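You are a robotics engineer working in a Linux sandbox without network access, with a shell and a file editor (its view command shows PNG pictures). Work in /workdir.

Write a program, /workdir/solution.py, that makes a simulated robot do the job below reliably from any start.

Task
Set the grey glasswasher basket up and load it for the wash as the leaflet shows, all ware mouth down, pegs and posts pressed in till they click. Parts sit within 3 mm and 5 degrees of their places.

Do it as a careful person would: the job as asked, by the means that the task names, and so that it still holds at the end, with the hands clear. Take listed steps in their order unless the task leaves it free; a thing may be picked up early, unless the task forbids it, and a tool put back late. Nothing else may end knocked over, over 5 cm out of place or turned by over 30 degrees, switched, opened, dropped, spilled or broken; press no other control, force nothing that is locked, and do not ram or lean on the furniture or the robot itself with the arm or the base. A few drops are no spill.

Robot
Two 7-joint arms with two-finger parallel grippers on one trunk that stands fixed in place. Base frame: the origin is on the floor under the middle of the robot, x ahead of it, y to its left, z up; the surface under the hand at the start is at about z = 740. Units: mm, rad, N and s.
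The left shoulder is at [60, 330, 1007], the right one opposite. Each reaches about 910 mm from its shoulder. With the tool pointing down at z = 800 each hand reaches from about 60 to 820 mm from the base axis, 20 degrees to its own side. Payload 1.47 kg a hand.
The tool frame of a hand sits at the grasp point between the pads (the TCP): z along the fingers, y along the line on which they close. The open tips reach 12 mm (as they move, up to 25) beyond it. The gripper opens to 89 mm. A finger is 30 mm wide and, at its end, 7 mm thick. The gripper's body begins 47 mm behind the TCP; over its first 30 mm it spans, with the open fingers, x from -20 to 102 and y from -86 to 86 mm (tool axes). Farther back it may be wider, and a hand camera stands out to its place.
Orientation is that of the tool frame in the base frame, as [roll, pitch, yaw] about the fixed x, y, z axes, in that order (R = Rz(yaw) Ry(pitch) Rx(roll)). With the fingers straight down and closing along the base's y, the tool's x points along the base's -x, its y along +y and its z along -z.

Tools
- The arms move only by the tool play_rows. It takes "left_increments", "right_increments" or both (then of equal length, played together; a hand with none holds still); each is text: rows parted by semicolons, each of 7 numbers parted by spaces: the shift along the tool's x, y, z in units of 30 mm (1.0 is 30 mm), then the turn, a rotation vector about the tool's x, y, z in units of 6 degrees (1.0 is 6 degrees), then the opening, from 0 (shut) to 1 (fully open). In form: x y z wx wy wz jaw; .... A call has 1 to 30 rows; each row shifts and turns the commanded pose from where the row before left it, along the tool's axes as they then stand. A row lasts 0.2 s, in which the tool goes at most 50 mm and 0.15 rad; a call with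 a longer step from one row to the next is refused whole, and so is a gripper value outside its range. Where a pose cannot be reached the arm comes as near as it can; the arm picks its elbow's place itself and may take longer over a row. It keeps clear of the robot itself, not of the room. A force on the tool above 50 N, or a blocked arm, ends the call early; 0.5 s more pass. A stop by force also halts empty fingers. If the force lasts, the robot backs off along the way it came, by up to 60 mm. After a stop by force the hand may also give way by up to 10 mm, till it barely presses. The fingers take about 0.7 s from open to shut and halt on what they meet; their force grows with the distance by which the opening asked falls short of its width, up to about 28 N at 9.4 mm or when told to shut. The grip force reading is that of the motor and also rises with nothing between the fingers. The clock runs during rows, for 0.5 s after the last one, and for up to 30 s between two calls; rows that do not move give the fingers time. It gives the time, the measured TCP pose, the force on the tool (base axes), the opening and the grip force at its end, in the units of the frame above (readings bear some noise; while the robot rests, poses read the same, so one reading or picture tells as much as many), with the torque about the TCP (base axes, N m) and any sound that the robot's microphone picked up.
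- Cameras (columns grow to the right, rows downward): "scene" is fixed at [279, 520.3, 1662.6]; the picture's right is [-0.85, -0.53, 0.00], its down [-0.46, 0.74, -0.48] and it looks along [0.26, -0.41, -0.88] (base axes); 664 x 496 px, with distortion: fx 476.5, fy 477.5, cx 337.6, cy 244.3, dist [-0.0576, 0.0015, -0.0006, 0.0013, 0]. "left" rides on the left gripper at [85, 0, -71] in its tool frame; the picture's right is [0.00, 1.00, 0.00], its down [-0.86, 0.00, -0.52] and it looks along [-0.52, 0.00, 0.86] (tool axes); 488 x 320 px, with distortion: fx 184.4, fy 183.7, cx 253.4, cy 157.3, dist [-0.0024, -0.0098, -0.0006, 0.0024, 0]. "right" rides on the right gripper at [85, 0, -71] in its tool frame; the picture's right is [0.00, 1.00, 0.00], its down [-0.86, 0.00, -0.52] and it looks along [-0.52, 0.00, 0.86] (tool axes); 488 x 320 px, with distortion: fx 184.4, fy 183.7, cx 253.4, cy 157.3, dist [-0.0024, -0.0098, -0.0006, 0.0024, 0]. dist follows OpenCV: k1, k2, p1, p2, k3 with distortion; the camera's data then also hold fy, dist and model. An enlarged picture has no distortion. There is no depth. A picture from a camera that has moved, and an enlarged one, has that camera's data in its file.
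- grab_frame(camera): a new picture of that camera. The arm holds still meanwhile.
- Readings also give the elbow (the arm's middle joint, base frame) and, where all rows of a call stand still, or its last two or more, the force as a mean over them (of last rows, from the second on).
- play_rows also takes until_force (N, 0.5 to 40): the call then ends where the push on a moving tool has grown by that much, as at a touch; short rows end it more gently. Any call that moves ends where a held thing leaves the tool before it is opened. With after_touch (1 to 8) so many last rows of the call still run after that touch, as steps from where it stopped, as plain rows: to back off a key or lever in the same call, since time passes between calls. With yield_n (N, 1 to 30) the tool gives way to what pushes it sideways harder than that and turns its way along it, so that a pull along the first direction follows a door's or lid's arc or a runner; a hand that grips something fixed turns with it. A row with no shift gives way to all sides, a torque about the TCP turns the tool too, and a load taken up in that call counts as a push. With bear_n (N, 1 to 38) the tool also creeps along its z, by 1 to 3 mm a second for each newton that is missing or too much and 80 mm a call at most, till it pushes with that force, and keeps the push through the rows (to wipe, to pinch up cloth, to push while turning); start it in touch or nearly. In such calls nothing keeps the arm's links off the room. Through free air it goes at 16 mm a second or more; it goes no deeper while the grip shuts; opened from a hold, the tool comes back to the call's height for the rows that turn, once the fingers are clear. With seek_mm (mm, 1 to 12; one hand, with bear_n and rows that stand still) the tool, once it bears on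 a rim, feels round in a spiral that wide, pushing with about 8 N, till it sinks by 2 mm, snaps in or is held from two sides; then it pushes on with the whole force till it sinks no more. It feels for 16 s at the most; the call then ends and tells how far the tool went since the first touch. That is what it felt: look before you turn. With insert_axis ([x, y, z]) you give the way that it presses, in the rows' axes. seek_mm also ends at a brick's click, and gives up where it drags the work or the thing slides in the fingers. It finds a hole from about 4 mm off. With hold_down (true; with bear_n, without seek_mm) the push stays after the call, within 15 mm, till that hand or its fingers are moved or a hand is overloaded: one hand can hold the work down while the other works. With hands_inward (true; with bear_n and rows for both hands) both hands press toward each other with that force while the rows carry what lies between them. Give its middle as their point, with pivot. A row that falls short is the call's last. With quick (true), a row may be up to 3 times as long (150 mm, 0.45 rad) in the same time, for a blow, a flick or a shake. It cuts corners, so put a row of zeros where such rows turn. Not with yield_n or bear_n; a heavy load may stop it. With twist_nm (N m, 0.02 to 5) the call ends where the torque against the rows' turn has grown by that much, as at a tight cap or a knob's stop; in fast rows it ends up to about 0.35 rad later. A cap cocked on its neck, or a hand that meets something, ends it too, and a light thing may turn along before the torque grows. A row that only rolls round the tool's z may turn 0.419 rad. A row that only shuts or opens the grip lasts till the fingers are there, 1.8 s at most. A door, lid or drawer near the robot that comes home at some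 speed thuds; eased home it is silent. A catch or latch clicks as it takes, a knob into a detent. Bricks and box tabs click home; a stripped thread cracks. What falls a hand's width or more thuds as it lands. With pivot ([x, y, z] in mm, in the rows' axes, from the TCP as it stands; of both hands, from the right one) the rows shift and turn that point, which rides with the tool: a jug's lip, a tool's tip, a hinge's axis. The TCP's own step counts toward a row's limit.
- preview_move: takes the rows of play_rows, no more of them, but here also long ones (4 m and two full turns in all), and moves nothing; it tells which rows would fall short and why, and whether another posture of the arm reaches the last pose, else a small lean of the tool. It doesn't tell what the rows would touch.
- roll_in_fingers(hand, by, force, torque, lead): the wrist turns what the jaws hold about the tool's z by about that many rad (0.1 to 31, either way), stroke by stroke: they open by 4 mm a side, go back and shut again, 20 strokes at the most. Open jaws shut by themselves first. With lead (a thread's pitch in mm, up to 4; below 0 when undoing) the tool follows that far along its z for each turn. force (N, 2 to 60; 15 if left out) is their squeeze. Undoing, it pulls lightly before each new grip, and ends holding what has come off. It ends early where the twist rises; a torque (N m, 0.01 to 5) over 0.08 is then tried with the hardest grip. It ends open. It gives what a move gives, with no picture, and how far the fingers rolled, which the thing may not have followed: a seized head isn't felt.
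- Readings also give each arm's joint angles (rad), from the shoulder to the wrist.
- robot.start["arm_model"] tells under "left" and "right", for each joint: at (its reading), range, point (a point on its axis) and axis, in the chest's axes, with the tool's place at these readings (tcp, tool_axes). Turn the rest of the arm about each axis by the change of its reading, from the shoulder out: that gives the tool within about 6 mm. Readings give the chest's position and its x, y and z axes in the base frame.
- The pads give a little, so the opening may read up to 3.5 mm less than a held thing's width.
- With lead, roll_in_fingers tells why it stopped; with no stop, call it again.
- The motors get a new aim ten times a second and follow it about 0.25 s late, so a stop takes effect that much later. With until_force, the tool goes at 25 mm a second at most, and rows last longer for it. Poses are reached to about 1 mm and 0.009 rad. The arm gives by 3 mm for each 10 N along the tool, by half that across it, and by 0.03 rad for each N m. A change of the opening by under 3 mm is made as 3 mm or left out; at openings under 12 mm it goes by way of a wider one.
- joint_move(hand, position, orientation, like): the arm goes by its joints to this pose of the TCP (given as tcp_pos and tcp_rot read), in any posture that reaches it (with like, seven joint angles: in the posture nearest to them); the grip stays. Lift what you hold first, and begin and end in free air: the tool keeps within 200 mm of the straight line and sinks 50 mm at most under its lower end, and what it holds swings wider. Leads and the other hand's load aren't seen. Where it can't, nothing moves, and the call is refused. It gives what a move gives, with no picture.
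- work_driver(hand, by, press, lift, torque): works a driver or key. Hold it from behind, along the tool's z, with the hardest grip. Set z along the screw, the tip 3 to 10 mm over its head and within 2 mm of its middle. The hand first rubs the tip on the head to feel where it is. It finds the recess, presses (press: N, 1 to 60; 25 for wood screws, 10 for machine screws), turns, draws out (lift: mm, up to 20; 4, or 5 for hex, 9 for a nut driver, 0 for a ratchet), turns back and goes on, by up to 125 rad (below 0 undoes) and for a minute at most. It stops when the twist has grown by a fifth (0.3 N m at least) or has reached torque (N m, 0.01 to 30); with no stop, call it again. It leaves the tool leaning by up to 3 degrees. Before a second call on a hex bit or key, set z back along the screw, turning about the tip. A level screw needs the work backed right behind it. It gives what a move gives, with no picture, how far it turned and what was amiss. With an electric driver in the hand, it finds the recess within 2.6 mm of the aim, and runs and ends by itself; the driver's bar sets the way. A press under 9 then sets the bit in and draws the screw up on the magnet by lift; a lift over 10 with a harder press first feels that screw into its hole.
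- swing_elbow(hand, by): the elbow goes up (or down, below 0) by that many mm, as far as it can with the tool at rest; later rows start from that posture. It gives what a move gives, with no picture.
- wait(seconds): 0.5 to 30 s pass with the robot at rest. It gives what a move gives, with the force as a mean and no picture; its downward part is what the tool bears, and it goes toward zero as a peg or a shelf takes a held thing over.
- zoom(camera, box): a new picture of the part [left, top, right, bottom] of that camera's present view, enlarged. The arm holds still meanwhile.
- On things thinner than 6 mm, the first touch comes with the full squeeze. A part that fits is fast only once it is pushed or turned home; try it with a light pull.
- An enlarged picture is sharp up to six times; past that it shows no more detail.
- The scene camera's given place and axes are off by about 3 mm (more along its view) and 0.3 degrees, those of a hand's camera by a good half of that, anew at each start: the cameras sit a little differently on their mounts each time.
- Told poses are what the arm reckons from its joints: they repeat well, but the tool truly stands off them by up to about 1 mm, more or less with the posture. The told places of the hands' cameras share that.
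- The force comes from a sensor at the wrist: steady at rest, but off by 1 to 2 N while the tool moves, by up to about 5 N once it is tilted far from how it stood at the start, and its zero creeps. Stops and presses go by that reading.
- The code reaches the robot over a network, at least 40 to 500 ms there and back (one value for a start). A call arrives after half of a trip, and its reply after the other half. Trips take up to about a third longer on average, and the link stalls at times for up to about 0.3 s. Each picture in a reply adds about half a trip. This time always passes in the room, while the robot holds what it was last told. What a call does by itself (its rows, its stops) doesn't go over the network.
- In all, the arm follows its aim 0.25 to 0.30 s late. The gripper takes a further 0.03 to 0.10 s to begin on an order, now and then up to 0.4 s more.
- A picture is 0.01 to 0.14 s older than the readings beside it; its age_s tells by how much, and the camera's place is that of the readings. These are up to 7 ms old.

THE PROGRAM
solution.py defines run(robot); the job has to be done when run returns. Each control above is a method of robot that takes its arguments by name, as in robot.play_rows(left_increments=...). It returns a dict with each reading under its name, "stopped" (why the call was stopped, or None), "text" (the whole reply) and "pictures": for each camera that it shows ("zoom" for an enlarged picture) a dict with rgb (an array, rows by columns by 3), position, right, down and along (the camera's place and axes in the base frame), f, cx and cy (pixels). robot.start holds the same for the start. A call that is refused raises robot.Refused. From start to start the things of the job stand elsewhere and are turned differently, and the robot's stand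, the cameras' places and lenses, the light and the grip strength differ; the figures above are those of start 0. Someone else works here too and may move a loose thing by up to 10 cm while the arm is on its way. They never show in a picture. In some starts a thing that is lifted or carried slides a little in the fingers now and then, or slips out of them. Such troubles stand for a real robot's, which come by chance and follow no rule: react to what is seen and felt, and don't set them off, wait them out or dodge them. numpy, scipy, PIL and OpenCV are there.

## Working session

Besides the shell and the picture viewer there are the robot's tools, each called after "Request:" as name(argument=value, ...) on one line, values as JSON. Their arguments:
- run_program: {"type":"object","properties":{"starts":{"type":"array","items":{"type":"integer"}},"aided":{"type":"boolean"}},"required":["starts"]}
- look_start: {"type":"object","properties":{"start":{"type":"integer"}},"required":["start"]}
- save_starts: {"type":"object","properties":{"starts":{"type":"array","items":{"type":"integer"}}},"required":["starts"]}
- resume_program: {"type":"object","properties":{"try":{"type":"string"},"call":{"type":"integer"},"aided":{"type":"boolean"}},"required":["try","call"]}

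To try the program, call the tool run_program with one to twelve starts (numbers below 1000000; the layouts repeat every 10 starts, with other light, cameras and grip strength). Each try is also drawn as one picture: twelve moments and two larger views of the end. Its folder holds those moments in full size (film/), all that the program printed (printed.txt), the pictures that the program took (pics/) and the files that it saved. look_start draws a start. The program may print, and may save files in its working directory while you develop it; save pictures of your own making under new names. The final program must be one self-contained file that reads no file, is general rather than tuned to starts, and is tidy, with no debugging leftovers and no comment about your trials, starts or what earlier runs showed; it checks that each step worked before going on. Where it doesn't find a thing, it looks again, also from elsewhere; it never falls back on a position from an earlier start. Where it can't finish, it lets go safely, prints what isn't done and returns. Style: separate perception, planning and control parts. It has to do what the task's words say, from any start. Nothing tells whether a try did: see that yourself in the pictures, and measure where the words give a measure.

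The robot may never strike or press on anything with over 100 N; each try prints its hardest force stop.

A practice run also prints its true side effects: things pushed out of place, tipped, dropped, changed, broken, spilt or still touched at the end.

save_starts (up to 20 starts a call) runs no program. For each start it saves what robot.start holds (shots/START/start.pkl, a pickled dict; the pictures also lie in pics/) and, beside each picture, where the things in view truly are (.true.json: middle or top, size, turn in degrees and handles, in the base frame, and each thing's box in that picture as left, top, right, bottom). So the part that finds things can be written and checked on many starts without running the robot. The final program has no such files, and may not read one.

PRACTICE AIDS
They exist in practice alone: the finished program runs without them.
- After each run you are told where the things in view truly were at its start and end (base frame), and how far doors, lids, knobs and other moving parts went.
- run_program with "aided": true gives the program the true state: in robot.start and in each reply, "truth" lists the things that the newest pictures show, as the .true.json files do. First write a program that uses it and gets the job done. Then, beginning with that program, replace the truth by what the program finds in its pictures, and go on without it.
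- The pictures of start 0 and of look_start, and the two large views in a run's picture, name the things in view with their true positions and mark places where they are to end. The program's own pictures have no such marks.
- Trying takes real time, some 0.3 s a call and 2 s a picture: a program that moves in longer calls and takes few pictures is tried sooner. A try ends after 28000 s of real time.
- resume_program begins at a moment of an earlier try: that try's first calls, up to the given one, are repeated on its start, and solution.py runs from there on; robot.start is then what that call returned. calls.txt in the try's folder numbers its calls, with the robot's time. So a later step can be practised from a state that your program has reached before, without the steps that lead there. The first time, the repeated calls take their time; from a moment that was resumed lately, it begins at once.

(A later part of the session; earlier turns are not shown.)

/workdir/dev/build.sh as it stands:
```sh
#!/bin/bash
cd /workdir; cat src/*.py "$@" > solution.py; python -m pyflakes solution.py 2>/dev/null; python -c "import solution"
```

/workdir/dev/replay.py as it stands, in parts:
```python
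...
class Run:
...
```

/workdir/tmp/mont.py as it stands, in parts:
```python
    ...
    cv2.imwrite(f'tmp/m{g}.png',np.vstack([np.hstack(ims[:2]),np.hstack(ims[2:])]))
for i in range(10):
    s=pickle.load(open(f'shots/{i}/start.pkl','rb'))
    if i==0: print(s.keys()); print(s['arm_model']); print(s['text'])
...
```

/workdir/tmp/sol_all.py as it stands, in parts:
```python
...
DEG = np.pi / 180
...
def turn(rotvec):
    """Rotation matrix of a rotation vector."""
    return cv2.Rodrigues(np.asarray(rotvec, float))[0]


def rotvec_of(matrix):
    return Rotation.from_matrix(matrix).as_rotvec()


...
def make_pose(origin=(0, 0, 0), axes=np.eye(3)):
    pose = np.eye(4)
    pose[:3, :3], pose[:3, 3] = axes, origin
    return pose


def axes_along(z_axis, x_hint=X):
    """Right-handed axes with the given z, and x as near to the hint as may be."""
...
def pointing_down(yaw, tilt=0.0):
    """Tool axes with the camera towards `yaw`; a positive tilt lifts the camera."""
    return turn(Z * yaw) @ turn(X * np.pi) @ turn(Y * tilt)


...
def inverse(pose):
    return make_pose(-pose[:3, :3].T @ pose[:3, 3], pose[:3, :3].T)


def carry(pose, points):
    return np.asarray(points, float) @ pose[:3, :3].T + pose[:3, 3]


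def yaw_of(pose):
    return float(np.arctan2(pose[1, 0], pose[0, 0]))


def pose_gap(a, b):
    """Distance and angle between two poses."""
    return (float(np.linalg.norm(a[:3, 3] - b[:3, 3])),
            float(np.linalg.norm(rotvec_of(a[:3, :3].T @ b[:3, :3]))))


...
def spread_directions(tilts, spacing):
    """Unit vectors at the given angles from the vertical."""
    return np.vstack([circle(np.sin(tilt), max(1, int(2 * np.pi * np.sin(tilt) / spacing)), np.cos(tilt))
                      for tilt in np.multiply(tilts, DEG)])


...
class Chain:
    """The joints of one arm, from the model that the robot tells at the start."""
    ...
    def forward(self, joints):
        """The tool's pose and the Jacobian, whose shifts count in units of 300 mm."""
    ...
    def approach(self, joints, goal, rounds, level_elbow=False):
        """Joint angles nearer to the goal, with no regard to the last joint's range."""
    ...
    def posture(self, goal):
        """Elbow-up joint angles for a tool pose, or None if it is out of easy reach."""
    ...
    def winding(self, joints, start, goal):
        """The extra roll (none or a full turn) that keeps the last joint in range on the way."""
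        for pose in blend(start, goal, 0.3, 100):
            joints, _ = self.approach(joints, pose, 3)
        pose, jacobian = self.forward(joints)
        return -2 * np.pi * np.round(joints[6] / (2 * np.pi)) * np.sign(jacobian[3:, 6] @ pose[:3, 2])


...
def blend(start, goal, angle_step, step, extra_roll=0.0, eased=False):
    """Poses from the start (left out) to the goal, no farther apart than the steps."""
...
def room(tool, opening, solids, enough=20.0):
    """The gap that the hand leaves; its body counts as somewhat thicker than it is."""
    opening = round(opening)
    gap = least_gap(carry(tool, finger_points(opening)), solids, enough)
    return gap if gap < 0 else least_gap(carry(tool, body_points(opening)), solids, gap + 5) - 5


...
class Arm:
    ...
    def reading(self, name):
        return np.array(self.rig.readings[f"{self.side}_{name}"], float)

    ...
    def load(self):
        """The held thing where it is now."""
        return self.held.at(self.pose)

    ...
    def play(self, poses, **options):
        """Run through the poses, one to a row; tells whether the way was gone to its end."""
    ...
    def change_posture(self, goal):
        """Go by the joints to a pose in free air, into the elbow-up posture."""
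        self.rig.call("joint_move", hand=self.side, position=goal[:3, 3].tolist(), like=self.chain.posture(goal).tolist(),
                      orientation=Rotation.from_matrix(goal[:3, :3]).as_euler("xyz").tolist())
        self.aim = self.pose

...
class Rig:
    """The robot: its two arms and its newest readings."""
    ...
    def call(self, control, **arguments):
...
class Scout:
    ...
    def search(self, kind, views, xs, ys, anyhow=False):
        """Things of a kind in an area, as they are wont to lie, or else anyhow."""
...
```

View /workdir/tmp/a.png

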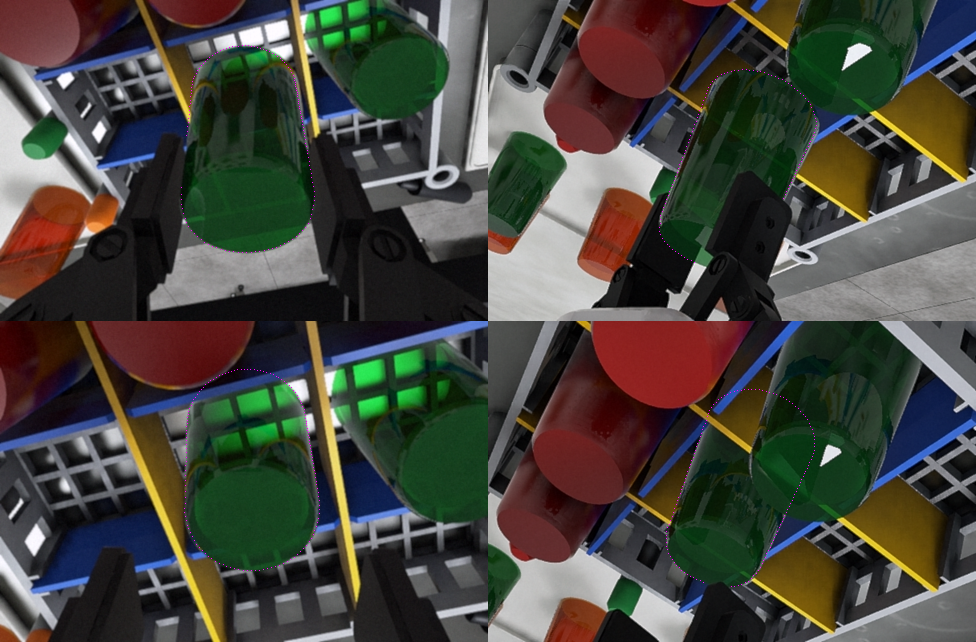

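```bash
cd /workdir && for s in 30 31 32 33 34 35 36 37 38 39; do echo == $s; grep -v "^\[\|^ \|^real\|^Trace\|^System" runs/016_start$s/printed.txt | grep -v "^not done" | cut -c1-110 | uniq -c | awk '{$1=$1};1' | paste -sd'|' | cut -c1-1100; done
```

```text
== 30
1 left cross divider: the cross divider is no longer where it was|1 orange peg: the orange peg is not between the fingers|1 middle green glass: it sits 3.5 mm and 1 degrees off|11 middle green glass: the middle green glass did not go in|1 left green glass: the basket is not where it was|1 left green glass: it sits 2.9 mm and 2 degrees off|1 left green glass: the green glass is not between the fingers|2 left green glass: no green glass is to be found|1 left green glass: the green glass has shifted in the fingers|7 left green glass: there is no free spot|14 right amber glass: there is no free spot|14 middle amber glass: there is no free spot|14 left amber glass: there is no free spot|14 far left post: there is no free spot|14 far right post: there is no free spot|14 near left post: there is no free spot|14 near right post: there is no free spot|4 letting go: there is no free spot
== 31
13 far long divider: the left hand did not get there|1 near long divider: the left hand did not get there|4 green peg: the fingers met something on their way in|1 orange peg: the orange peg is not between the fingers|12 near left post: the left hand did not get there|14 near right post: the left hand did not get there
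== 32
13 far long divider: the left hand did not get there|1 near long divider: the basket is not where it was|1 green peg: the fingers met something on their way in|11 green peg: the left hand did not get there|1 orange peg: the fingers met something on their way in|10 orange peg: the right hand did not get there|1 post: the left hand did not get there|1 middle amber glass: it sits 3.2 mm and 1 degrees off|1 middle amber glass: the amber glass is not between the fingers|4 near left post: the right hand did not get there|1 near left post: the basket is not where it was
== 33
13 near long divider: the left hand did not get there|1 left cross divider: the left hand did not get there|1 green peg: the fingers met something on their way in|1 middle red beaker: it sits 2.2 mm and 0 degrees off|4 middle red beaker: the red beaker is not between the fingers|7 middle red beaker: the middle red beaker did not go in|1 left red beaker: it sits 3.1 mm and 1 degrees off|6 left red beaker: the red beaker is not between the fingers|6 left red beaker: the left red beaker did not go in|1 middle green glass: it sits 2.7 mm and 1 degrees off|1 middle green glass: the green glass is not between the fingers
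== 34
13 near long divider: the left hand did not get there|14 left cross divider: the right hand did not get there|14 right cross divider: the right hand did not get there|14 red peg: the right hand did not get there|1 green peg: the right hand did not get there|1 right red beaker: the red beaker has slipped from the fingers|1 near right post: no post is to be found|1 near right post: the post lies where it can't be taken|3 near right post: no post is to be found
== 35
1 left cross divider: the cross divider lies where it can't be taken|1 middle green glass: it sits 2.4 mm and 0 degrees off|1 middle green glass: the fingers met something on their way in|1 near right post: the post is no longer where it was|3 near right post: the post lies where it can't be taken|2 near right post: no post is to be found|1 near right post: the post lies where it can't be taken|4 near right post: no post is to be found
== 36
13 far long divider: the left hand did not get there|1 orange peg: the orange peg is not between the fingers|11 orange peg: the left hand did not get there|14 right red beaker: the left hand did not get there|14 middle red beaker: the left hand did not get there|14 left red beaker: the left hand did not get there|14 right green glass: the left hand did not get there|14 middle green glass: the left hand did not get there|14 left green glass: the left hand did not get there|14 right amber glass: the left hand did not get there|14 middle amber glass: the left hand did not get there|14 left amber glass: the left hand did not get there|14 far left post: the left hand did not get there|14 far right post: the left hand did not get there|14 near left post: the left hand did not get there|14 near right post: the left hand did not get there|4 letting go: the left hand did not get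 there
== 37
2 right cross divider: the right cross divider did not go in|1 far right post: the fingers met something on their way in|12 near left post: the right hand did not get there|1 near right post: the right hand did not get there
== 38
1 middle green glass: it sits 3.4 mm and 0 degrees off|1 middle green glass: the green glass is no longer where it was|10 middle green glass: the middle green glass did not go in|1 left green glass: the basket is not where it was|1 near right post: the post lies where it can't be taken|1 near right post: no post is to be found|1 near right post: the post lies where it can't be taken|1 near right post: no post is to be found|8 near right post: the right hand did not get there|1 letting go: the right hand did not get there
== 39
13 far long divider: the left hand did not get there|1 near long divider: the left hand did not get there|1 right red beaker: the red beaker is no longer where it was|1 middle red beaker: it sits 8.1 mm and 1 degrees off|3 middle red beaker: the red beaker is not between the fingers|6 middle red beaker: the middle red beaker did not go in|1 middle red beaker: the red beaker can't be made out in the hand|1 middle red beaker: the middle red beaker did not go in|1 left red beaker: the basket is not where it was|1 middle green glass: it sits 3.4 mm and 1 degrees off|11 middle green glass: the middle green glass did not go in|4 left green glass: the left hand did not get there|1 left green glass: the basket is not where it was|9 left green glass: the left hand did not get there|1 far right post: the post is no longer where it was|1 near left post: the post lies where it can't be taken
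```

```bash
cd /workdir && grep -l "preview\|would" runs/00*/printed.txt | head; grep -h -i "preview\|would fall\|posture" runs/00*/printed.txt | cut -c1-900 | head -8; python - <<'E'
import pickle,numpy as np
np.set_printoptions(precision=2,suppress=True,linewidth=160)
s=pickle.load(open('/workdir/runs/016_start31/start.pkl','rb'))
for k in('left',):
    m=s['arm_model'][k]
    for q in m: print(q,np.array(m[q]).tolist())
import json,glob
f=sorted(glob.glob('/workdir/shots/0/pics/*scene*.true.json'))
print(open(f[0]).read()[:1500] if f else glob.glob('/workdir/shots/*')[:5])
E
```

```text
runs/007_start8/printed.txt
{'stopped': None, 'text': 'right hand would fall short: row 2 (row 2: the arm is stretched; short by 183.0 mm and 0.0 rad; no clear posture reaches the last pose from here)', 'right hand would fall short': 'row 2 (row 2: the arm is stretched; short by 183.0 mm and 0.0 rad; no clear posture reaches the last pose from here)', 'pictures': {}}
at [0.70354, -0.19792, -0.22724, 2.03453, -0.04573, 1.30062, -2.64801]
range [[-3.05433, 3.05433], [-2.02458, 2.05949], [-3.05433, 3.05433], [-0.05236, 3.15905], [-3.05433, 3.05433], [-1.65806, 3.10669], [-3.05433, 3.05433]]
point [[60.0, 330.0, 0.0], [60.0, 330.0, 0.0], [16.1, 367.3, 287.3], [62.0, 343.8, 297.3], [372.6, 181.0, 280.4], [372.6, 181.0, 280.4], [439.5, 145.0, 183.4]]
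axis [[0.0, 0.0, -1.0], [0.647, 0.7625, 0.0], [0.1499, -0.1272, -0.9805], [0.4619, 0.8858, -0.0443], [-0.8489, 0.4561, 0.2672], [0.4732, 0.881, -0.0002], [0.0004, 0.0, 1.0]]
slides [False, False, False, False, False, False, False]
tcp [439.5, 145.0, 33.6]
tool_axes [[-1.0, -0.0007, 0.0004], [-0.0007, 1.0, 0.0], [-0.0004, 0.0, -1.0]]
['/workdir/shots/3', '/workdir/shots/8', '/workdir/shots/5', '/workdir/shots/9', '/workdir/shots/2']
```

```bash
cd /workdir && cat > tmp/t2.py <<'E'
import re,glob,numpy as np,sys
sys.path.insert(0,'/workdir/dev')
from replay import *
import matplotlib
E
python -c "import matplotlib; print(matplotlib.__version__)"; cat > tmp/t2.py <<'E'
import re,glob,numpy as np,sys
sys.path.insert(0,'/workdir/dev')
from replay import *
r=Run('016_start35')
last=None
for l in open('/workdir/runs/016_start35/printed.txt'):
    m=re.search(r'feel (\w+) .* q=\[(.*?)\]',l)
    if m:
        q=np.array(m[2].split(),float); T=r.chains[m[1]].forward(q)[0]
        if last is None or np.linalg.norm(T[:3,3]-last)>80:
            p=r.chains[m[1]].posture(T)
            print(m[1][0],T[:3,3].round(0),T[:3,2].round(1),'yaw %4.0f'%np.degrees(yaw_of(T)),q,'| lvl', None if p is None else p[[0,4,6]])
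        last=T[:3,3]
E
python tmp/t2.py | head -50
```

```text
Traceback (most recent call last):
  File "<string>", line 1, in <module>
    import matplotlib; print(matplotlib.__version__)
    ^^^^^^^^^^^^^^^^^
ModuleNotFoundError: No module named 'matplotlib'
```

```bash
cd /workdir && sed -i 's/feel (\\w+) /feel +(\\w+) /' tmp/t2.py && grep -m2 " feel" runs/016_start35/printed.txt; python tmp/t2.py | head -50
```

```text
[   89 #50]   feel  left [ -1.05 -12.15 -27.41] 4 -> 29.95 of 30.0 f4 F=[-0.8  0.4  1. ] q=[ 0.29  1.11  0.53  1.04 -0.12  0.87 -1.08] (5s)
[   92 #52]   feel  left [ 0.  0. 24.] 4 -> 24.20 of 24.0 f20 F=[-0.4  0.4  0.1] q=[ 0.29  1.07  0.54  1.03 -0.11  0.92 -1.07] (4s)
l [ 644. -128.  795.] [-0.  -0.4 -0.9] yaw  -95 [ 0.29  1.11  0.53  1.04 -0.12  0.87 -1.08] | lvl [ 0.57  0.47 -1.33]
l [691. 185. 796.] [-0.  -0.4 -0.9] yaw  -90 [-0.3   0.86  0.55  1.48  0.02  0.85 -1.51] | lvl [ 0.11  0.53 -1.79]
r [ 685. -212.  801.] [ 0.   0.2 -1. ] yaw   85 [-0.31  0.8   0.57  1.54 -0.26  0.85 -1.22] | lvl [ 0.13  0.27 -1.53]
r [619. 117. 796.] [-0.   0.2 -1. ] yaw   90 [ 0.33  1.05  0.53  1.09 -0.34  0.97 -0.81] | lvl [ 0.63  0.21 -1.06]
r [ 735. -239.  808.] [-0.   0.2 -1. ] yaw   85 [-0.22  0.99  0.5   1.12 -0.22  1.11 -1.32] | lvl [ 0.07  0.24 -1.53]
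r [597. 187. 807.] [ 0.2 -0.  -1. ] yaw   -0 [ 0.75  1.13  0.14  0.8  -0.32  1.09  0.94] | lvl None
r [ 778. -245.  809.] [ 0.1  0.2 -1. ] yaw   87 [-0.3   1.11  0.7   1.03 -0.48  1.03 -1.25] | lvl [ 0.06  0.24 -1.56]
r [595. 114. 811.] [ 0.2 -0.  -1. ] yaw    1 [ 0.48  0.88  0.38  1.29 -0.57  0.92  1.03] | lvl [ 0.73 -0.21  0.85]
r [587. -37. 777.] [ 0.  -0.1 -1. ] yaw   36 [ 0.15  0.75  0.48  1.62 -0.54  0.91  0.24] | lvl [ 0.54 -0.13 -0.  ]
l [520. -95. 911.] [ 0.  -0.8 -0.7] yaw   21 [0.14 0.41 0.52 1.95 1.07 0.55 0.23] | lvl [0.59 1.26 0.15]
l [725. 276. 827.] [ 0. -0. -1.] yaw   -5 [ 0.06  0.83  0.03  1.23 -0.02  1.08  0.01] | lvl [ 0.08  0.01 -0.  ]
r [ 458. -197.  770.] [-0.1 -0.  -1. ] yaw   94 [-0.57  0.41  0.87  2.32 -0.46  0.71 -0.99] | lvl [ 0.32  0.03 -1.35]
l [519. -99. 909.] [-0.  -0.7 -0.7] yaw   49 [0.3  0.4  0.34 1.92 1.09 0.62 0.78] | lvl [0.59 1.21 0.73]
l [656. 275. 825.] [-0.  0. -1.] yaw    1 [ 0.11  0.59 -0.02  1.64  0.01  0.92  0.1 ] | lvl [ 0.09 -0.    0.11]
r [ 517. -279.  776.] [ 0.   0.1 -1. ] yaw   -8 [-0.23  0.31  0.31  2.29 -0.02  0.55  0.22] | lvl [0.09 0.16 0.09]
l [524. -95. 913.] [ 0.  -0.7 -0.7] yaw   22 [0.34 0.38 0.29 1.93 1.14 0.61 0.22] | lvl [0.59 1.24 0.18]
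l [585. 273. 829.] [ 0. -0. -1.] yaw   -0 [ 0.18  0.36 -0.08  2.    0.06  0.77  0.06] | lvl [0.1  0.02 0.09]
l [543. 424. 816.] [ 0.2 -0.2 -1. ] yaw  -41 [-0.43  0.25  0.19  2.25  0.28  0.55 -1.2 ] | lvl [-0.24  0.36 -1.26]
l [718.  71. 819.] [ 0.2  0.  -1. ] yaw   11 [ 0.32  0.85  0.12  1.28 -0.26  0.84  0.73] | lvl [ 0.4  -0.14  0.67]
l [642. 496. 818.] [ 0.2 -0.  -1. ] yaw  -11 [-0.52  0.53  0.24  1.85 -0.03  0.59 -0.49] | lvl [-0.3   0.18 -0.63]
l [719. 150. 819.] [ 0.2  0.  -1. ] yaw   -0 [ 0.13  0.76  0.2   1.45 -0.28  0.76  0.44] | lvl [ 0.28 -0.09  0.33]
l [746. 338. 822.] [ 0. -0. -1.] yaw    1 [-0.11  0.92  0.17  1.1  -0.15  1.12  0.08] | lvl [-0.01  0.    0.01]
l [725. 224. 820.] [-0. -0. -1.] yaw  -45 [-0.05  0.9   0.34  1.17 -0.29  1.12 -0.49] | lvl [ 0.16  0.   -0.63]
l [645. 337. 824.] [-0. -0. -1.] yaw   -1 [-0.27  0.57  0.3   1.71 -0.19  0.9   0.08] | lvl [-0.02  0.02 -0.05]
l [656.  73. 828.] [ 0.  0. -1.] yaw  -10 [ 0.13  0.79  0.4   1.36 -0.33  1.05  0.41] | lvl [ 0.41 -0.01  0.24]
l [746. 419. 826.] [-0.  0. -1.] yaw  -21 [-0.29  0.98  0.31  1.   -0.28  1.2  -0.38] | lvl [-0.13 -0.   -0.5 ]
l [659. 150. 830.] [-0. -0. -1.] yaw   -5 [ 0.02  0.7   0.35  1.49 -0.24  1.    0.34] | lvl [0.28 0.03 0.19]
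l [556. 500. 776.] [-0.5 -0.  -0.9] yaw   -1 [-0.23  0.85 -0.06  1.34 -0.09  1.47 -0.26] | lvl [-0.27 -0.13 -0.24]
l [483.  55. 774.] [ 0.2  0.4 -0.9] yaw -120 [ 0.35  0.57  0.46  1.94 -0.89  1.06 -0.72] | lvl [ 0.76 -0.65 -0.86]
l [655. 220. 828.] [ 0. -0. -1.] yaw  -40 [ 0.12  0.6   0.07  1.62 -0.03  0.92 -0.51] | lvl [ 0.18  0.02 -0.54]
l [550. 343. 819.] [ 0. -0. -1.] yaw   -2 [-0.06  0.28  0.03  2.15  0.01  0.71 -0.07] | lvl [-0.03  0.02 -0.08]
l [584.  77. 819.] [-0. -0. -1.] yaw   -5 [ 0.28  0.56  0.19  1.72 -0.1   0.89  0.41] | lvl [0.44 0.03 0.33]
l [738. 494. 817.] [ 0.2  0.  -1. ] yaw    8 [-0.23  0.79 -0.02  1.4   0.07  0.73 -0.15] | lvl [-0.24  0.05 -0.14]
l [583. 155. 819.] [ 0.1 -0.2 -1. ] yaw  -70 [-0.07  0.42  0.36  2.02  0.09  0.61 -1.04] | lvl [ 0.27  0.33 -1.2 ]
l [644. 420. 815.] [-0. -0. -1.] yaw    4 [-0.15  0.58 -0.01  1.69  0.03  0.88 -0.1 ] | lvl [-0.16  0.02 -0.1 ]
l [586. 227. 820.] [-0. -0. -1.] yaw  -34 [ 0.03  0.42  0.17  1.94 -0.07  0.8  -0.36] | lvl [ 0.19  0.03 -0.43]
r [499. 136. 774.] [ 0.2 -0.1 -1. ] yaw  -45 [ 0.41  0.92  0.68  1.45 -0.93  1.07  2.17] | lvl [ 0.89 -0.35  1.89]
l [518. -87. 929.] [-0.  -0.7 -0.7] yaw  -90 [-0.13  0.44  0.82  1.95  0.6   0.53 -1.47] | lvl [ 0.59  1.01 -1.7 ]
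l [764. 277. 845.] [ 0.2 -0.  -1. ] yaw   -8 [ 0.05  0.79  0.03  1.31 -0.    0.83 -0.08] | lvl [ 0.07  0.03 -0.09]
r [ 462. -109.  771.] [-0. -0. -1.] yaw   84 [ 0.01  0.37  0.48  2.24 -0.25  0.63 -0.8 ] | lvl [ 0.5   0.04 -1.01]
l [513. -76. 914.] [ 0.2 -0.9 -0.3] yaw  -24 [ 0.28  0.33  0.26  2.14  1.94  0.8  -2.1 ] | lvl [ 0.52  1.97 -2.07]
l [758.  33. 838.] [ 0.4 -0.  -0.9] yaw   -5 [ 0.77  0.97 -0.53  1.22  0.43  0.66  0.16] | lvl [ 0.43 -0.22  0.5 ]
r [539. -56. 780.] [-0.  0. -1.] yaw   93 [ 0.21  0.57  0.33  1.86 -0.2   0.78 -0.99] | lvl [ 0.51  0.05 -1.16]
l [520. -83. 930.] [-0.  -0.8 -0.6] yaw   20 [ 0.92  0.36 -0.43  1.93  1.36  0.9   0.13] | lvl [0.55 1.24 0.16]
l [541. 270. 841.] [-0.  0. -1.] yaw  -10 [ 0.83  0.33 -0.74  2.1   0.29  0.86 -0.26] | lvl [ 0.12 -0.   -0.05]
```

```bash
cd /workdir && cat > dev/e7.py <<'E'

import pickle as _pk, time as _t
def rows_of(start,poses):
    rows=[]
    for pose in poses:
        step=inverse(start)@pose; start=pose
        rows.append(" ".join(f"{n:.5f}" for n in [*step[:3,3]/30,*rotvec_of(step[:3,:3])/(6*DEG),1]))
    return ";".join(rows)
def run(robot):
    rig=Rig(robot); L,R=rig.left,rig.right; log=[]; rng=np.random.default_rng(int(abs(robot.start['left_tcp_pos'][0])*10))
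    def snap(): return {k:v for k,v in rig.readings.items() if k not in('pictures','truth')}
    for a in rig.arms: a.change_posture(a.rest)
    print([k for k in rig.readings]); print(str(rig.readings.get('truth'))[:600])
    def go(arm,poses):
        for i in range(0,len(poses),6):
            b=snap(); aim=arm.aim; arm.play(poses[i:i+6]); log.append(('play',arm.side,aim,poses[i:i+6],b,snap()))
            if 'meet' in rig.readings['text']: arm.aim=arm.pose; return i
        return None
    def rnd(arm,n):
        while True:
            d=spread_directions(range(0,66,5),5*DEG); d=-d[rng.integers(len(d))]
            pose=make_pose(np.array([rng.uniform(420,680),rng.uniform(-160,200),rng.uniform(930,1010)]),axes_along(d,turn(Z*rng.uniform(-2,2))@X))
            if arm.chain.posture(pose) is not None: return pose
    for trial in range(6):
        W,M=(R,L) if trial%2==0 else (L,R)
        goal=make_pose((rng.uniform(480,680),rng.uniform(-60,160),920),pointing_down(rng.choice([0,0,1.5,-1.5]),rng.uniform(-.2,.3)))
        go(W,blend(W.aim,goal,0.14,38,eased=True))
        done=0
        for k in range(45):
            pose=rnd(M,k); poses=blend(M.aim,pose,0.14,38,M.chain.winding(M.reading('joint angles'),M.aim,pose))
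            if len(poses)>30: continue
            t0=_t.time(); r=robot.preview_move(**{M.side+'_increments':rows_of(M.aim,poses)})
            log.append(('preview',M.side,M.aim,poses,snap(),r['text']))
            if k<3: print(r['text'],'%.2f'%(_t.time()-t0))
            if k>35 and done<3:
                done+=1; start=M.aim; i=go(M,poses); print('PRE',r['text'][:150],'| REAL',i,rig.readings['text'].split('\n')[0][:150] if i is not None else '')
                n=len(poses) if i is None else min(range(len(poses)),key=lambda j:pose_gap(poses[j],M.pose)[0])
                go(M,(poses[:n][::-1])+[start]); M.aim=M.pose if pose_gap(M.aim,M.pose)[0]>3 else M.aim
        if trial>=4:
            for by in (60,-60,-60):
                b=W.reading('joint angles'),W.reading('elbow'); rig.call('swing_elbow',hand=W.side,by=by); print('swing',W.side,by,b[0].round(2),b[1],'->',W.reading('joint angles').round(2),W.reading('elbow'))
        go(W,blend(W.aim,W.rest,0.14,38,eased=True))
        for a in rig.arms: a.change_posture(a.rest)
    _pk.dump((log,{k:v for k,v in robot.start.items() if k!='pictures'}),open('log.pkl','wb'))
E
dev/build.sh dev/e7.py
```

```text
(no output)
```

Request:
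run_program(starts=[31,32], aided=true)

```text
start 31: the program crashed; ended at 110 s after 180 calls; force stops 1, the hardest at 50 N; side effects: none; picture: runs/017_start31/film.png
truly, at the start (base frame, mm): 
truly, at the end (base frame, mm): 
ach 0.10
every row is in reach 0.09
PRE every row is in reach | REAL None 
PRE every row is in reach | REAL None 
PRE every row is in reach | REAL None 
left hand would fall short: row 9, 10, 11, 12 (row 9: the arm would meet the other arm; short by 23.0 mm and 0.052 rad; no clear posture reaches the last pose from here; it does with the tool turned by [0.035, 0.209, -0.14] rad about the base axes) 0.54
left hand would fall short: row 7, 8, 9, 10, 11 (row 7: the arm would meet the other arm; short by 22.0 mm and 0.07 rad; another posture of the arm reaches the last pose) 0.27
left hand would fall short: row 7, 8, 9, 10, 11, 12 (row 7: the arm would meet the other arm; short by 18.0 mm and 0.017 rad; no clear posture reaches the last pose from here) 0.34
PRE every row is in reach | REAL None 
PRE left hand would fall short: row 9, 10, 11, 12, 13, 14, 15, 16 (row 9: the arm would meet the other arm; short by 36.0 mm and 0.105 rad; no clear postu | REAL 6 time: 110.0
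Traceback (most recent call last):
  File "solution.py", line 1687, in call
    reply = getattr(self.robot, control)(**arguments)
Refused: row 1 steps farther than a row can; nothing moved

The above exception was the direct cause of the following exception:

Traceback (most recent call last):
  File "solution.py", line 2259, in run
    go(M,(poses[:n][::-1])+[start]); M.aim=M.pose if pose_gap(M.aim,M.pose)[0]>3 else M.aim
    ~~^^^^^^^^^^^^^^^^^^^^^^^^^^^^^
  File "solution.py", line 2237, in go
    b=snap(); aim=arm.aim; arm.play(poses[i:i+6]); log.append(('play',arm.side,aim,poses[i:i+6],b,snap()))
                           ~~~~~~~~^^^^^^^^^^^^^^
  File "solution.py", line 1568, in play
    stopped = self.rig.call("play_rows", **{f"{self.side}_increments": ";".join(rows)}, **options)["stopped"]
              ~~~~~~~~~~~~~^^^^^^^^^^^^^^^^^^^^^^^^^^^^^^^^^^^^^^^^^^^^^^^^^^^^^^^^^^^^^^^^^^^^^^^
  File "solution.py", line 1691, in call
    raise Blocked(f"{control} was refused: {refusal}") from refusal
<run_path>.Blocked: play_rows was refused: row 1 steps farther than a row can; nothing moved

start 32: the program crashed; ended at 40 s after 51 calls; force stops 1, the hardest at 53 N; side effects: none; picture: runs/017_start32/film.png
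truly, at the start (base frame, mm): 
truly, at the end (base frame, mm): 
s', 'right_elbow', 'chest position', 'chest axes', 'truth', 'pictures', 'arm_model']
[]
left hand would fall short: row 10, 11 (row 10: the arm would meet the other arm; short by 22.0 mm and 0.017 rad; no clear posture reaches the last pose from here; it does with the tool turned by [-0.227, 0.105, -0.052] rad about the base axes) 0.65
left hand would fall short: row 10, 11 (row 10: the arm would meet the other arm; short by 32.0 mm and 0.07 rad; no clear posture reaches the last pose from here; it does with the tool turned by [-0.035, -0.314, 0.419] rad about the base axes) 0.42
left hand would fall short: row 8, 9, 10, 11, 12 (row 8: the arm would meet the other arm; short by 12.0 mm and 0.052 rad; no clear posture reaches the last pose from here) 0.40
PRE left hand would fall short: row 7, 8, 9, 10 (row 7: the arm would meet the other arm; short by 13.0 mm and 0.035 rad; no clear posture reaches the las | REAL 6 time: 28.8
PRE every row is in reach | REAL None 
Traceback (most recent call last):
  File "solution.py", line 1687, in call
    reply = getattr(self.robot, control)(**arguments)
Refused: row 1 steps farther than a row can; nothing moved

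The above exception was the direct cause of the following exception:

Traceback (most recent call last):
  File "solution.py", line 2259, in run
    go(M,(poses[:n][::-1])+[start]); M.aim=M.pose if pose_gap(M.aim,M.pose)[0]>3 else M.aim
    ~~^^^^^^^^^^^^^^^^^^^^^^^^^^^^^
  File "solution.py", line 2237, in go
    b=snap(); aim=arm.aim; arm.play(poses[i:i+6]); log.append(('play',arm.side,aim,poses[i:i+6],b,snap()))
                           ~~~~~~~~^^^^^^^^^^^^^^
  File "solution.py", line 1568, in play
    stopped = self.rig.call("play_rows", **{f"{self.side}_increments": ";".join(rows)}, **options)["stopped"]
              ~~~~~~~~~~~~~^^^^^^^^^^^^^^^^^^^^^^^^^^^^^^^^^^^^^^^^^^^^^^^^^^^^^^^^^^^^^^^^^^^^^^^
  File "solution.py", line 1691, in call
    raise Blocked(f"{control} was refused: {refusal}") from refusal
<run_path>.Blocked: play_rows was refused: row 1 steps farther than a row can; nothing moved
```

```bash
cd /workdir && python - <<'E'
s=open('dev/e7.py').read()
s=s.replace("if k>35 and done<3:","if k>35 and done<3 and 'every' in r['text'] and room(pose,89,W.solids,50)>30:").replace("            if k<3: print(r['text'],'%.2f'%(_t.time()-t0))\n","").replace("print('PRE',r['text'][:150],'| REAL',i,rig.readings['text'].split('\\n')[0][:150] if i is not None else '')","i is None or print('STOP',rig.readings['text'][-200:])").replace("    print([k for k in rig.readings]); print(str(rig.readings.get('truth'))[:600])\n","")
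s=s.replace("range(6):\n        W,M","range(10):\n        W,M").replace("trial>=4","trial>=8").replace("def run(robot):\n    rig=Rig(robot); L,R=rig.left,rig.right; log=[];","def run(robot):\n    log=[]\n    try: run1(robot,log)\n    finally: _pk.dump((log,{k:v for k,v in robot.start.items() if k!='pictures'}),open('log.pkl','wb'))\ndef run1(robot,log):\n    rig=Rig(robot); L,R=rig.left,rig.right;")
open('dev/e7.py','w').write(s)
E
dev/build.sh dev/e7.py
```

```text
(no output)
```

Request:
run_program(starts=[31,32], aided=true)

```text
start 31: the program ran to its end; ended at 334 s after 613 calls; force stops 0; side effects: none; picture: runs/018_start31/film.png
truly, at the start (base frame, mm): 
truly, at the end (base frame, mm): 
swing right 60 [ 0.48  0.54  0.26  1.45 -0.14  1.18  0.77] [ 226.1 -227.1 1232. ] -> [ 0.48  0.54  0.26  1.45 -0.14  1.18  0.77] [ 226.1 -228.  1232. ]
swing right -60 [ 0.48  0.54  0.26  1.45 -0.14  1.18  0.77] [ 226.1 -228.  1232. ] -> [-0.08  0.9   1.21  1.4  -0.83  1.4   1.13] [ 304.  -300.  1175.1]
swing right -60 [-0.08  0.9   1.21  1.4  -0.83  1.4   1.13] [ 304.  -300.  1175.1] -> [-0.13  1.17  1.54  1.37 -1.16  1.63  1.25] [ 334.9 -314.1 1120.1]
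swing left 60 [ 0.31  0.48  0.07  1.53 -0.04  1.15  0.39] [ 233.1  271.  1242. ] -> [ 0.31  0.48  0.07  1.53 -0.04  1.15  0.39] [ 233.1  271.  1242. ]
swing left -60 [ 0.31  0.48  0.07  1.53 -0.04  1.15  0.39] [ 233.1  271.  1242. ] -> [-0.44  0.85  1.2   1.48 -0.79  1.37  0.82] [ 291.1  384.1 1185.8]
swing left -60 [-0.44  0.85  1.2   1.48 -0.79  1.37  0.82] [ 291.1  384.1 1185.8] -> [-0.5   1.14  1.53  1.45 -1.12  1.6   0.95] [ 318.9  412.1 1127.9]

start 32: the program ran to its end; ended at 410 s after 580 calls; force stops 0; side effects: none; picture: runs/018_start32/film.png
truly, at the start (base frame, mm): 
truly, at the end (base frame, mm): 
swing right 60 [ 0.56  1.13  0.1   0.4  -0.08  1.62  0.6 ] [ 301. -173. 1083.] -> [ 0.56  1.13  0.1   0.4  -0.08  1.62  0.6 ] [ 301. -173. 1083.]
swing right -60 [ 0.56  1.13  0.1   0.4  -0.08  1.62  0.6 ] [ 301. -173. 1083.] -> [ 0.56  1.15  0.1   0.37 -0.08  1.64  0.6 ] [ 302.  -172.  1077.8]
swing right -60 [ 0.56  1.15  0.1   0.37 -0.08  1.64  0.6 ] [ 302.  -172.  1077.8] -> [ 0.56  1.15  0.1   0.37 -0.08  1.64  0.6 ] [ 302.  -172.  1077.8]
swing left 60 [0.51 0.62 0.04 1.32 0.01 1.19 2.04] [ 244.2  224.1 1215.9] -> [0.51 0.62 0.04 1.32 0.01 1.18 2.04] [ 244.2  224.1 1215.9]
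swing left -60 [0.51 0.62 0.04 1.32 0.01 1.18 2.04] [ 244.2  224.1 1215.9] -> [-0.14  0.96  1.19  1.27 -0.85  1.41  2.46] [ 316.   316.9 1157.9]
swing left -60 [-0.14  0.96  1.19  1.27 -0.85  1.41  2.46] [ 316.   316.9 1157.9] -> [-0.19  1.24  1.58  1.24 -1.25  1.65  2.57] [ 342.   331.1 1101. ]
```

```bash
cd /workdir && cat > tmp/t3.py <<'E'
import sys; sys.path.insert(0,'/workdir/dev')
from off import *
rows=[]
for st in (31,32):
    log,start=pickle.load(open('/workdir/runs/018_start%d/log.pkl'%st,'rb'))
    ch={k:Chain(start,k) for k in('left','right')}
    for e in log:
        if e[0]!='play': continue
        _,side,aim,poses,b,a=e; q0=np.array(b[side+'_joint angles']); q1=np.array(a[side+'_joint angles']); q=q0.copy()
        for p in poses: q,_=ch[side].approach(q,p,4)
        rows.append((side,q0,q1,q,len(poses),ch[side],poses))
for side,q0,q1,q,n,_,_ in rows[:40]: print(side[0],n,q0,'dq real',q1-q0,'err',(q1-q)[[0,2,4,6]])
E=np.array([r[2]-r[3] for r in rows]); print(len(E),E.std(0),E.mean(0))
pickle.dump(rows,open('tmp/rows.pkl','wb'))
E
python tmp/t3.py
```

```text
r 6 [ 0.    0.03 -0.3   1.97  0.01  1.15 -0.31] dq real [ 0.18 -0.1   0.22  0.19 -0.03 -0.17  0.42] err [-0.01  0.01 -0.01  0.01]
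r 6 [ 0.18 -0.07 -0.08  2.16 -0.02  0.98  0.12] dq real [ 0.22  0.21  0.23 -0.15 -0.12 -0.12  0.52] err [-0.01  0.01 -0.01  0.01]
r 4 [ 0.41  0.14  0.15  2.01 -0.14  0.86  0.64] dq real [ 0.15  0.21  0.04 -0.24 -0.12  0.03  0.25] err [ 0.01 -0.01 -0.    0.  ]
l 6 [ 0.04  0.03 -0.34  1.97  0.02  1.15 -0.3 ] dq real [ 0.09 -0.02  0.11  0.08  0.51 -0.22  0.59] err [-0.01  0.01 -0.01  0.02]
l 4 [ 0.13  0.01 -0.23  2.05  0.53  0.93  0.28] dq real [ 0.07  0.07  0.1   0.    0.47 -0.18  0.22] err [-0.    0.01 -0.01  0.01]
l 6 [ 0.21  0.08 -0.13  2.05  1.    0.75  0.5 ] dq real [-0.11 -0.08 -0.1  -0.01 -0.55  0.22 -0.32] err [-0.01  0.01  0.   -0.  ]
l 5 [ 0.1   0.   -0.24  2.05  0.44  0.97  0.18] dq real [-0.09  0.03 -0.07 -0.08 -0.43  0.18 -0.48] err [-0.01  0.01 -0.01  0.01]
r 6 [ 0.56  0.35  0.19  1.77 -0.26  0.89  0.88] dq real [-0.24 -0.31 -0.09  0.34  0.18 -0.01 -0.42] err [ 0.01 -0.   -0.01  0.01]
r 6 [ 0.32  0.04  0.1   2.11 -0.08  0.88  0.46] dq real [-0.24 -0.1  -0.24  0.01  0.07  0.16 -0.52] err [-0.    0.01  0.   -0.  ]
r 4 [ 0.08 -0.06 -0.14  2.12 -0.01  1.04 -0.06] dq real [-0.12  0.09 -0.12 -0.14  0.01  0.1  -0.24] err [-0.    0.01 -0.    0.  ]
l 6 [ 0.01  0.03 -0.31  1.97  0.01  1.15 -0.3 ] dq real [ 0.18  0.08  0.18 -0.    0.   -0.18  0.36] err [-0.01  0.01 -0.    0.  ]
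l 6 [ 0.19  0.11 -0.13  1.97  0.01  0.97  0.06] dq real [ 0.24  0.35  0.11 -0.37 -0.11 -0.08  0.41] err [-0.  0. -0.  0.]
l 2 [ 0.43  0.46 -0.02  1.6  -0.1   0.88  0.47] dq real [ 0.04  0.1   0.   -0.13 -0.02  0.03  0.06] err [-0.  0.  0. -0.]
r 6 [-0.04  0.03 -0.26  1.98  0.01  1.13 -0.3 ] dq real [ 0.07  0.09  0.15  0.05  0.65 -0.19 -0.61] err [-0.01  0.01  0.    0.  ]
r 4 [ 0.03  0.12 -0.11  2.03  0.65  0.95 -0.91] dq real [ 0.02  0.16  0.17 -0.05  0.52 -0.13 -0.57] err [-0.01  0.01 -0.01  0.01]
r 6 [ 0.05  0.28  0.06  1.98  1.17  0.81 -1.49] dq real [-0.04 -0.2  -0.19  0.05 -0.64  0.17  0.69] err [-0.01  0.01  0.    0.  ]
r 5 [ 0.01  0.09 -0.13  2.03  0.53  0.98 -0.79] dq real [-0.07 -0.05 -0.11 -0.06 -0.52  0.16  0.49] err [-0.01  0.01  0.   -0.  ]
r 6 [-0.06  0.03 -0.24  1.97  0.01  1.14 -0.3 ] dq real [ 0.21 -0.3   0.31  0.34 -0.41 -0.15  0.01] err [-0.01  0.01  0.01  0.  ]
r 5 [ 0.15 -0.27  0.07  2.31 -0.4   0.99 -0.29] dq real [ 0.18  0.15  0.31 -0.14 -0.28  0.27 -0.04] err [ 0.   -0.    0.   -0.01]
r 6 [ 0.34 -0.12  0.38  2.17 -0.68  1.26 -0.33] dq real [-0.19 -0.15 -0.31  0.14  0.29 -0.27  0.04] err [-0.   -0.    0.01 -0.  ]
r 6 [ 0.15 -0.27  0.07  2.31 -0.4   0.99 -0.29] dq real [-0.22  0.3  -0.3  -0.34  0.41  0.16 -0.01] err [-0.01  0.01  0.   -0.  ]
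r 6 [-0.07  0.03 -0.23  1.97  0.01  1.15 -0.3 ] dq real [ 0.18 -0.1   0.18  0.07  0.04  0.17 -0.45] err [-0.01  0.    0.01 -0.  ]
r 6 [ 0.11 -0.06 -0.05  2.04  0.05  1.32 -0.74] dq real [ 0.18  0.11  0.18 -0.13  0.15  0.13 -0.47] err [-0.01  0.    0.    0.  ]
r 1 [ 0.29  0.05  0.12  1.91  0.2   1.44 -1.22] dq real [ 0.02  0.04  0.03 -0.04  0.03  0.01 -0.08] err [-0. -0.  0. -0.]
r 6 [ 0.32  0.08  0.15  1.87  0.23  1.46 -1.3 ] dq real [-0.14 -0.14 -0.14  0.15 -0.13 -0.09  0.4 ] err [-0.01  0.01  0.   -0.  ]
r 6 [ 0.17 -0.05  0.01  2.02  0.1   1.36 -0.9 ] dq real [-0.2   0.03 -0.17 -0.01 -0.09 -0.16  0.46] err [-0.    0.    0.01 -0.  ]
r 2 [-0.02 -0.02 -0.16  2.01  0.    1.2  -0.45] dq real [-0.06  0.06 -0.06 -0.05  0.01 -0.05  0.15] err [-0.   -0.    0.01  0.  ]
l 6 [ 0.47  0.56 -0.02  1.47 -0.12  0.91  0.52] dq real [-0.22 -0.36 -0.04  0.42  0.09 -0.   -0.32] err [ 0.  0. -0.  0.]
l 6 [ 0.26  0.2  -0.06  1.9  -0.02  0.91  0.21] dq real [-0.24 -0.17 -0.17  0.09  0.04  0.2  -0.44] err [-0.01  0.01  0.   -0.  ]
l 2 [ 0.01  0.03 -0.23  1.99  0.01  1.1  -0.23] dq real [-0.04  0.   -0.04 -0.02 -0.01  0.03 -0.07] err [ 0.  0. -0.  0.]
r 6 [-0.08  0.04 -0.21  1.96  0.01  1.15 -0.3 ] dq real [ 0.2  -0.    0.2   0.05 -0.01  0.    0.41] err [-0.    0.01 -0.01  0.01]
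r 6 [ 0.12  0.03 -0.01  2.01  0.    1.16  0.11] dq real [ 0.25  0.32  0.18 -0.36 -0.    0.1   0.42] err [ 0.    0.   -0.01  0.01]
r 6 [0.37 0.35 0.17 1.66 0.   1.25 0.53] dq real [ 0.29  0.6   0.04 -0.92 -0.05  0.34  0.26] err [ 0.01 -0.01 -0.    0.01]
r 6 [ 0.66  0.96  0.21  0.74 -0.04  1.59  0.8 ] dq real [-0.29 -0.6  -0.03  0.92  0.05 -0.34 -0.26] err [ 0.01 -0.01 -0.    0.  ]
r 6 [0.37 0.35 0.17 1.66 0.   1.25 0.53] dq real [-0.26 -0.32 -0.17  0.36  0.01 -0.09 -0.43] err [ 0.01 -0.    0.   -0.  ]
r 6 [0.11 0.03 0.   2.01 0.01 1.15 0.1 ] dq real [-0.21 -0.01 -0.2  -0.03 -0.   -0.02 -0.4 ] err [-0.  0. -0.  0.]
l 6 [-0.03  0.03 -0.27  1.97  0.01  1.14 -0.3 ] dq real [ 0.18  0.12  0.17 -0.03  0.   -0.21  0.35] err [-0.    0.   -0.    0.01]
l 6 [ 0.15  0.15 -0.1   1.94  0.01  0.93  0.05] dq real [ 0.2   0.31  0.08 -0.3  -0.09 -0.11  0.33] err [-0.    0.    0.01 -0.  ]
r 6 [-0.1   0.02 -0.19  1.98  0.01  1.13 -0.3 ] dq real [ 0.14 -0.12  0.15  0.21  0.49 -0.23  0.66] err [-0.  0. -0.  0.]
r 6 [ 0.04 -0.1  -0.05  2.19  0.5   0.91  0.36] dq real [ 0.21  0.12  0.19  0.01  0.78 -0.36  0.32] err [-0.01  0.   -0.01  0.02]
241 [0.02 0.13 0.01 0.15 0.02 0.13 0.02] [-0.   -0.01  0.    0.01  0.   -0.01 -0.  ]
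```

```bash
cd /workdir && cat > tmp/t4.py <<'E'
import sys,re; sys.path.insert(0,'/workdir/dev')
from off import *
def skeleton(ch,q):
    pose,pts=np.eye(4),[]
    for point,axis,angle in zip(ch.points,ch.axes,q-ch.zero):
        pts.append(carry(pose,point)); spin=turn(axis*angle); pose=pose@make_pose(point-spin@point,spin)
    T=pose@ch.tool
    return np.array(pts),T
data=[]
for st in (31,32):
    log,start=pickle.load(open('/workdir/runs/018_start%d/log.pkl'%st,'rb'))
    ch={k:Chain(start,k) for k in('left','right')}
    for e in log:
        if e[0]!='preview': continue
        _,side,aim,poses,b,text=e; o='left' if side=='right' else 'right'
        m=re.search(r'\(row (\d+): ([^;]*);',text)
        if m and 'other arm' not in m[2]: print(m[2]); continue
        k=int(m[1])-1 if m else len(poses)
        q=np.array(b[side+'_joint angles']); other=skeleton(ch[o],np.array(b[o+'_joint angles']))
        for i,p in enumerate(poses[:k+1]):
            q,_=ch[side].approach(q,p,3)
            if i>=min(k,len(poses))-3: data.append((i==k,skeleton(ch[side],q),other,text if i==k else ''))
pickle.dump(data,open('tmp/coll.pkl','wb')); print(len(data),sum(d[0] for d in data))
print(data[0][1][0],data[0][1][1][:3,3])
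E
python tmp/t4.py | sort | uniq -c | sort -rn | head -20
```

```text
      2  [ 428.74  254.55 1190.56]
      1 [[  59.77  330.22 1007.1 ]
      1 3141 453
      1  [ 524.11  238.25 1114.27]] [564.32 253.9  970.82]
      1  [ 102.55  321.98 1301.52]
      1  [  59.77  330.22 1007.1 ]
      1  [  51.13  332.63 1299.98]
```

```bash
cd /workdir && cat > tmp/t5.py <<'E'
import sys,re; sys.path.insert(0,'/workdir/dev')
from off import *
data=pickle.load(open('tmp/coll.pkl','rb'))
def balls(sk):
    P,T=sk; L=lambda a,b,n:np.linspace(a,b,n)
    c=lambda p:carry(T,p)
    return dict(up=L(P[0],P[3],8),fore=L(P[3],P[4],10),link6=L(P[4],c([0,0,-247]),3),wrist=L(c([0,0,-247]),c([0,0,-150]),4),body=L(c([0,0,-150]),c([0,0,-60]),4),fing=L(c([0,0,-60]),c([0,0,10]),4),cam=c([[90,0,-85]]))
names=list(balls(data[0][1])); 
D=[];y=[]
for bad,a,b,_ in data:
    A,B=balls(a),balls(b); D.append([[np.linalg.norm(A[i][:,None]-B[j],axis=2).min() for j in names] for i in names]); y.append(bad)
D=np.array(D); y=np.array(y)
print(names)
S=np.minimum(D,D.transpose(0,2,1))
print('min distance among OK'); print(S[~y].min(0).round(0))
lim=S[~y].min(0); ex=(S[y]-lim).min((1,2)); print(np.percentile(ex,[0,10,50,75,90,97,100]))
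for r in ([70,70,70,70,70,50,30],[65,65,60,60,65,50,25],[60,60,60,60,60,45,20]):
    r=np.array(r); g=(D-r[:,None]-r).min((1,2)); print(r,'bad',np.percentile(g[y],[0,10,50,90,97,100]).round(0),'ok',np.percentile(g[~y],[0,1,3,10,30]).round(0))
pickle.dump((D,y),open('tmp/D.pkl','wb'))
from scipy.optimize import minimize
def loss(r):
    g=(D-r[:,None]-r).min((1,2)); return np.log1p(np.exp(np.where(y,g,-g)/5)).sum()
r=minimize(loss,np.array([60,60,60,60,60,45,20.]),method='Nelder-Mead',options=dict(maxiter=4000)).x; print(r,loss(r))
g=(D-r[:,None]-r).min((1,2)); print('bad',np.percentile(g[y],[0,10,50,90,97,100]).round(0),'ok',np.percentile(g[~y],[0,1,3,10,30]).round(0))
E
python tmp/t5.py
```

```text
['up', 'fore', 'link6', 'wrist', 'body', 'fing', 'cam']
min distance among OK
[[365. 108. 108. 122. 136. 178. 125.]
 [108.  68.  51.  51.  69.  94.  29.]
 [108.  51.  69.  69.  96. 129.  67.]
 [122.  51.  69.  56.  46.  60.   6.]
 [136.  69.  96.  46.   2.   2.   6.]
 [178.  94. 129.  60.   2.   6.   5.]
 [125.  29.  67.   6.   6.   5.  23.]]
[-32.84 -15.84   0.87   8.34  16.04  23.14  32.86]
[70 70 70 70 70 50 30] bad [-128. -100.  -74.  -53.  -45.  -24.] ok [-138.  -99.  -83.  -61.  -34.]
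[65 65 60 60 65 50 25] bad [-118.  -90.  -60.  -38.  -31.  -14.] ok [-128.  -90.  -74.  -51.  -23.]
[60 60 60 60 60 45 20] bad [-108.  -80.  -54.  -34.  -25.   -4.] ok [-118.  -80.  -65.  -42.  -15.]
[ 55.33  23.63  44.52  43.93  10.99  -1.88 -10.75] 536.1050745487412
bad [-50. -32. -12.  10.  20.  54.] ok [-32. -11.  -2.  12.  37.]
```

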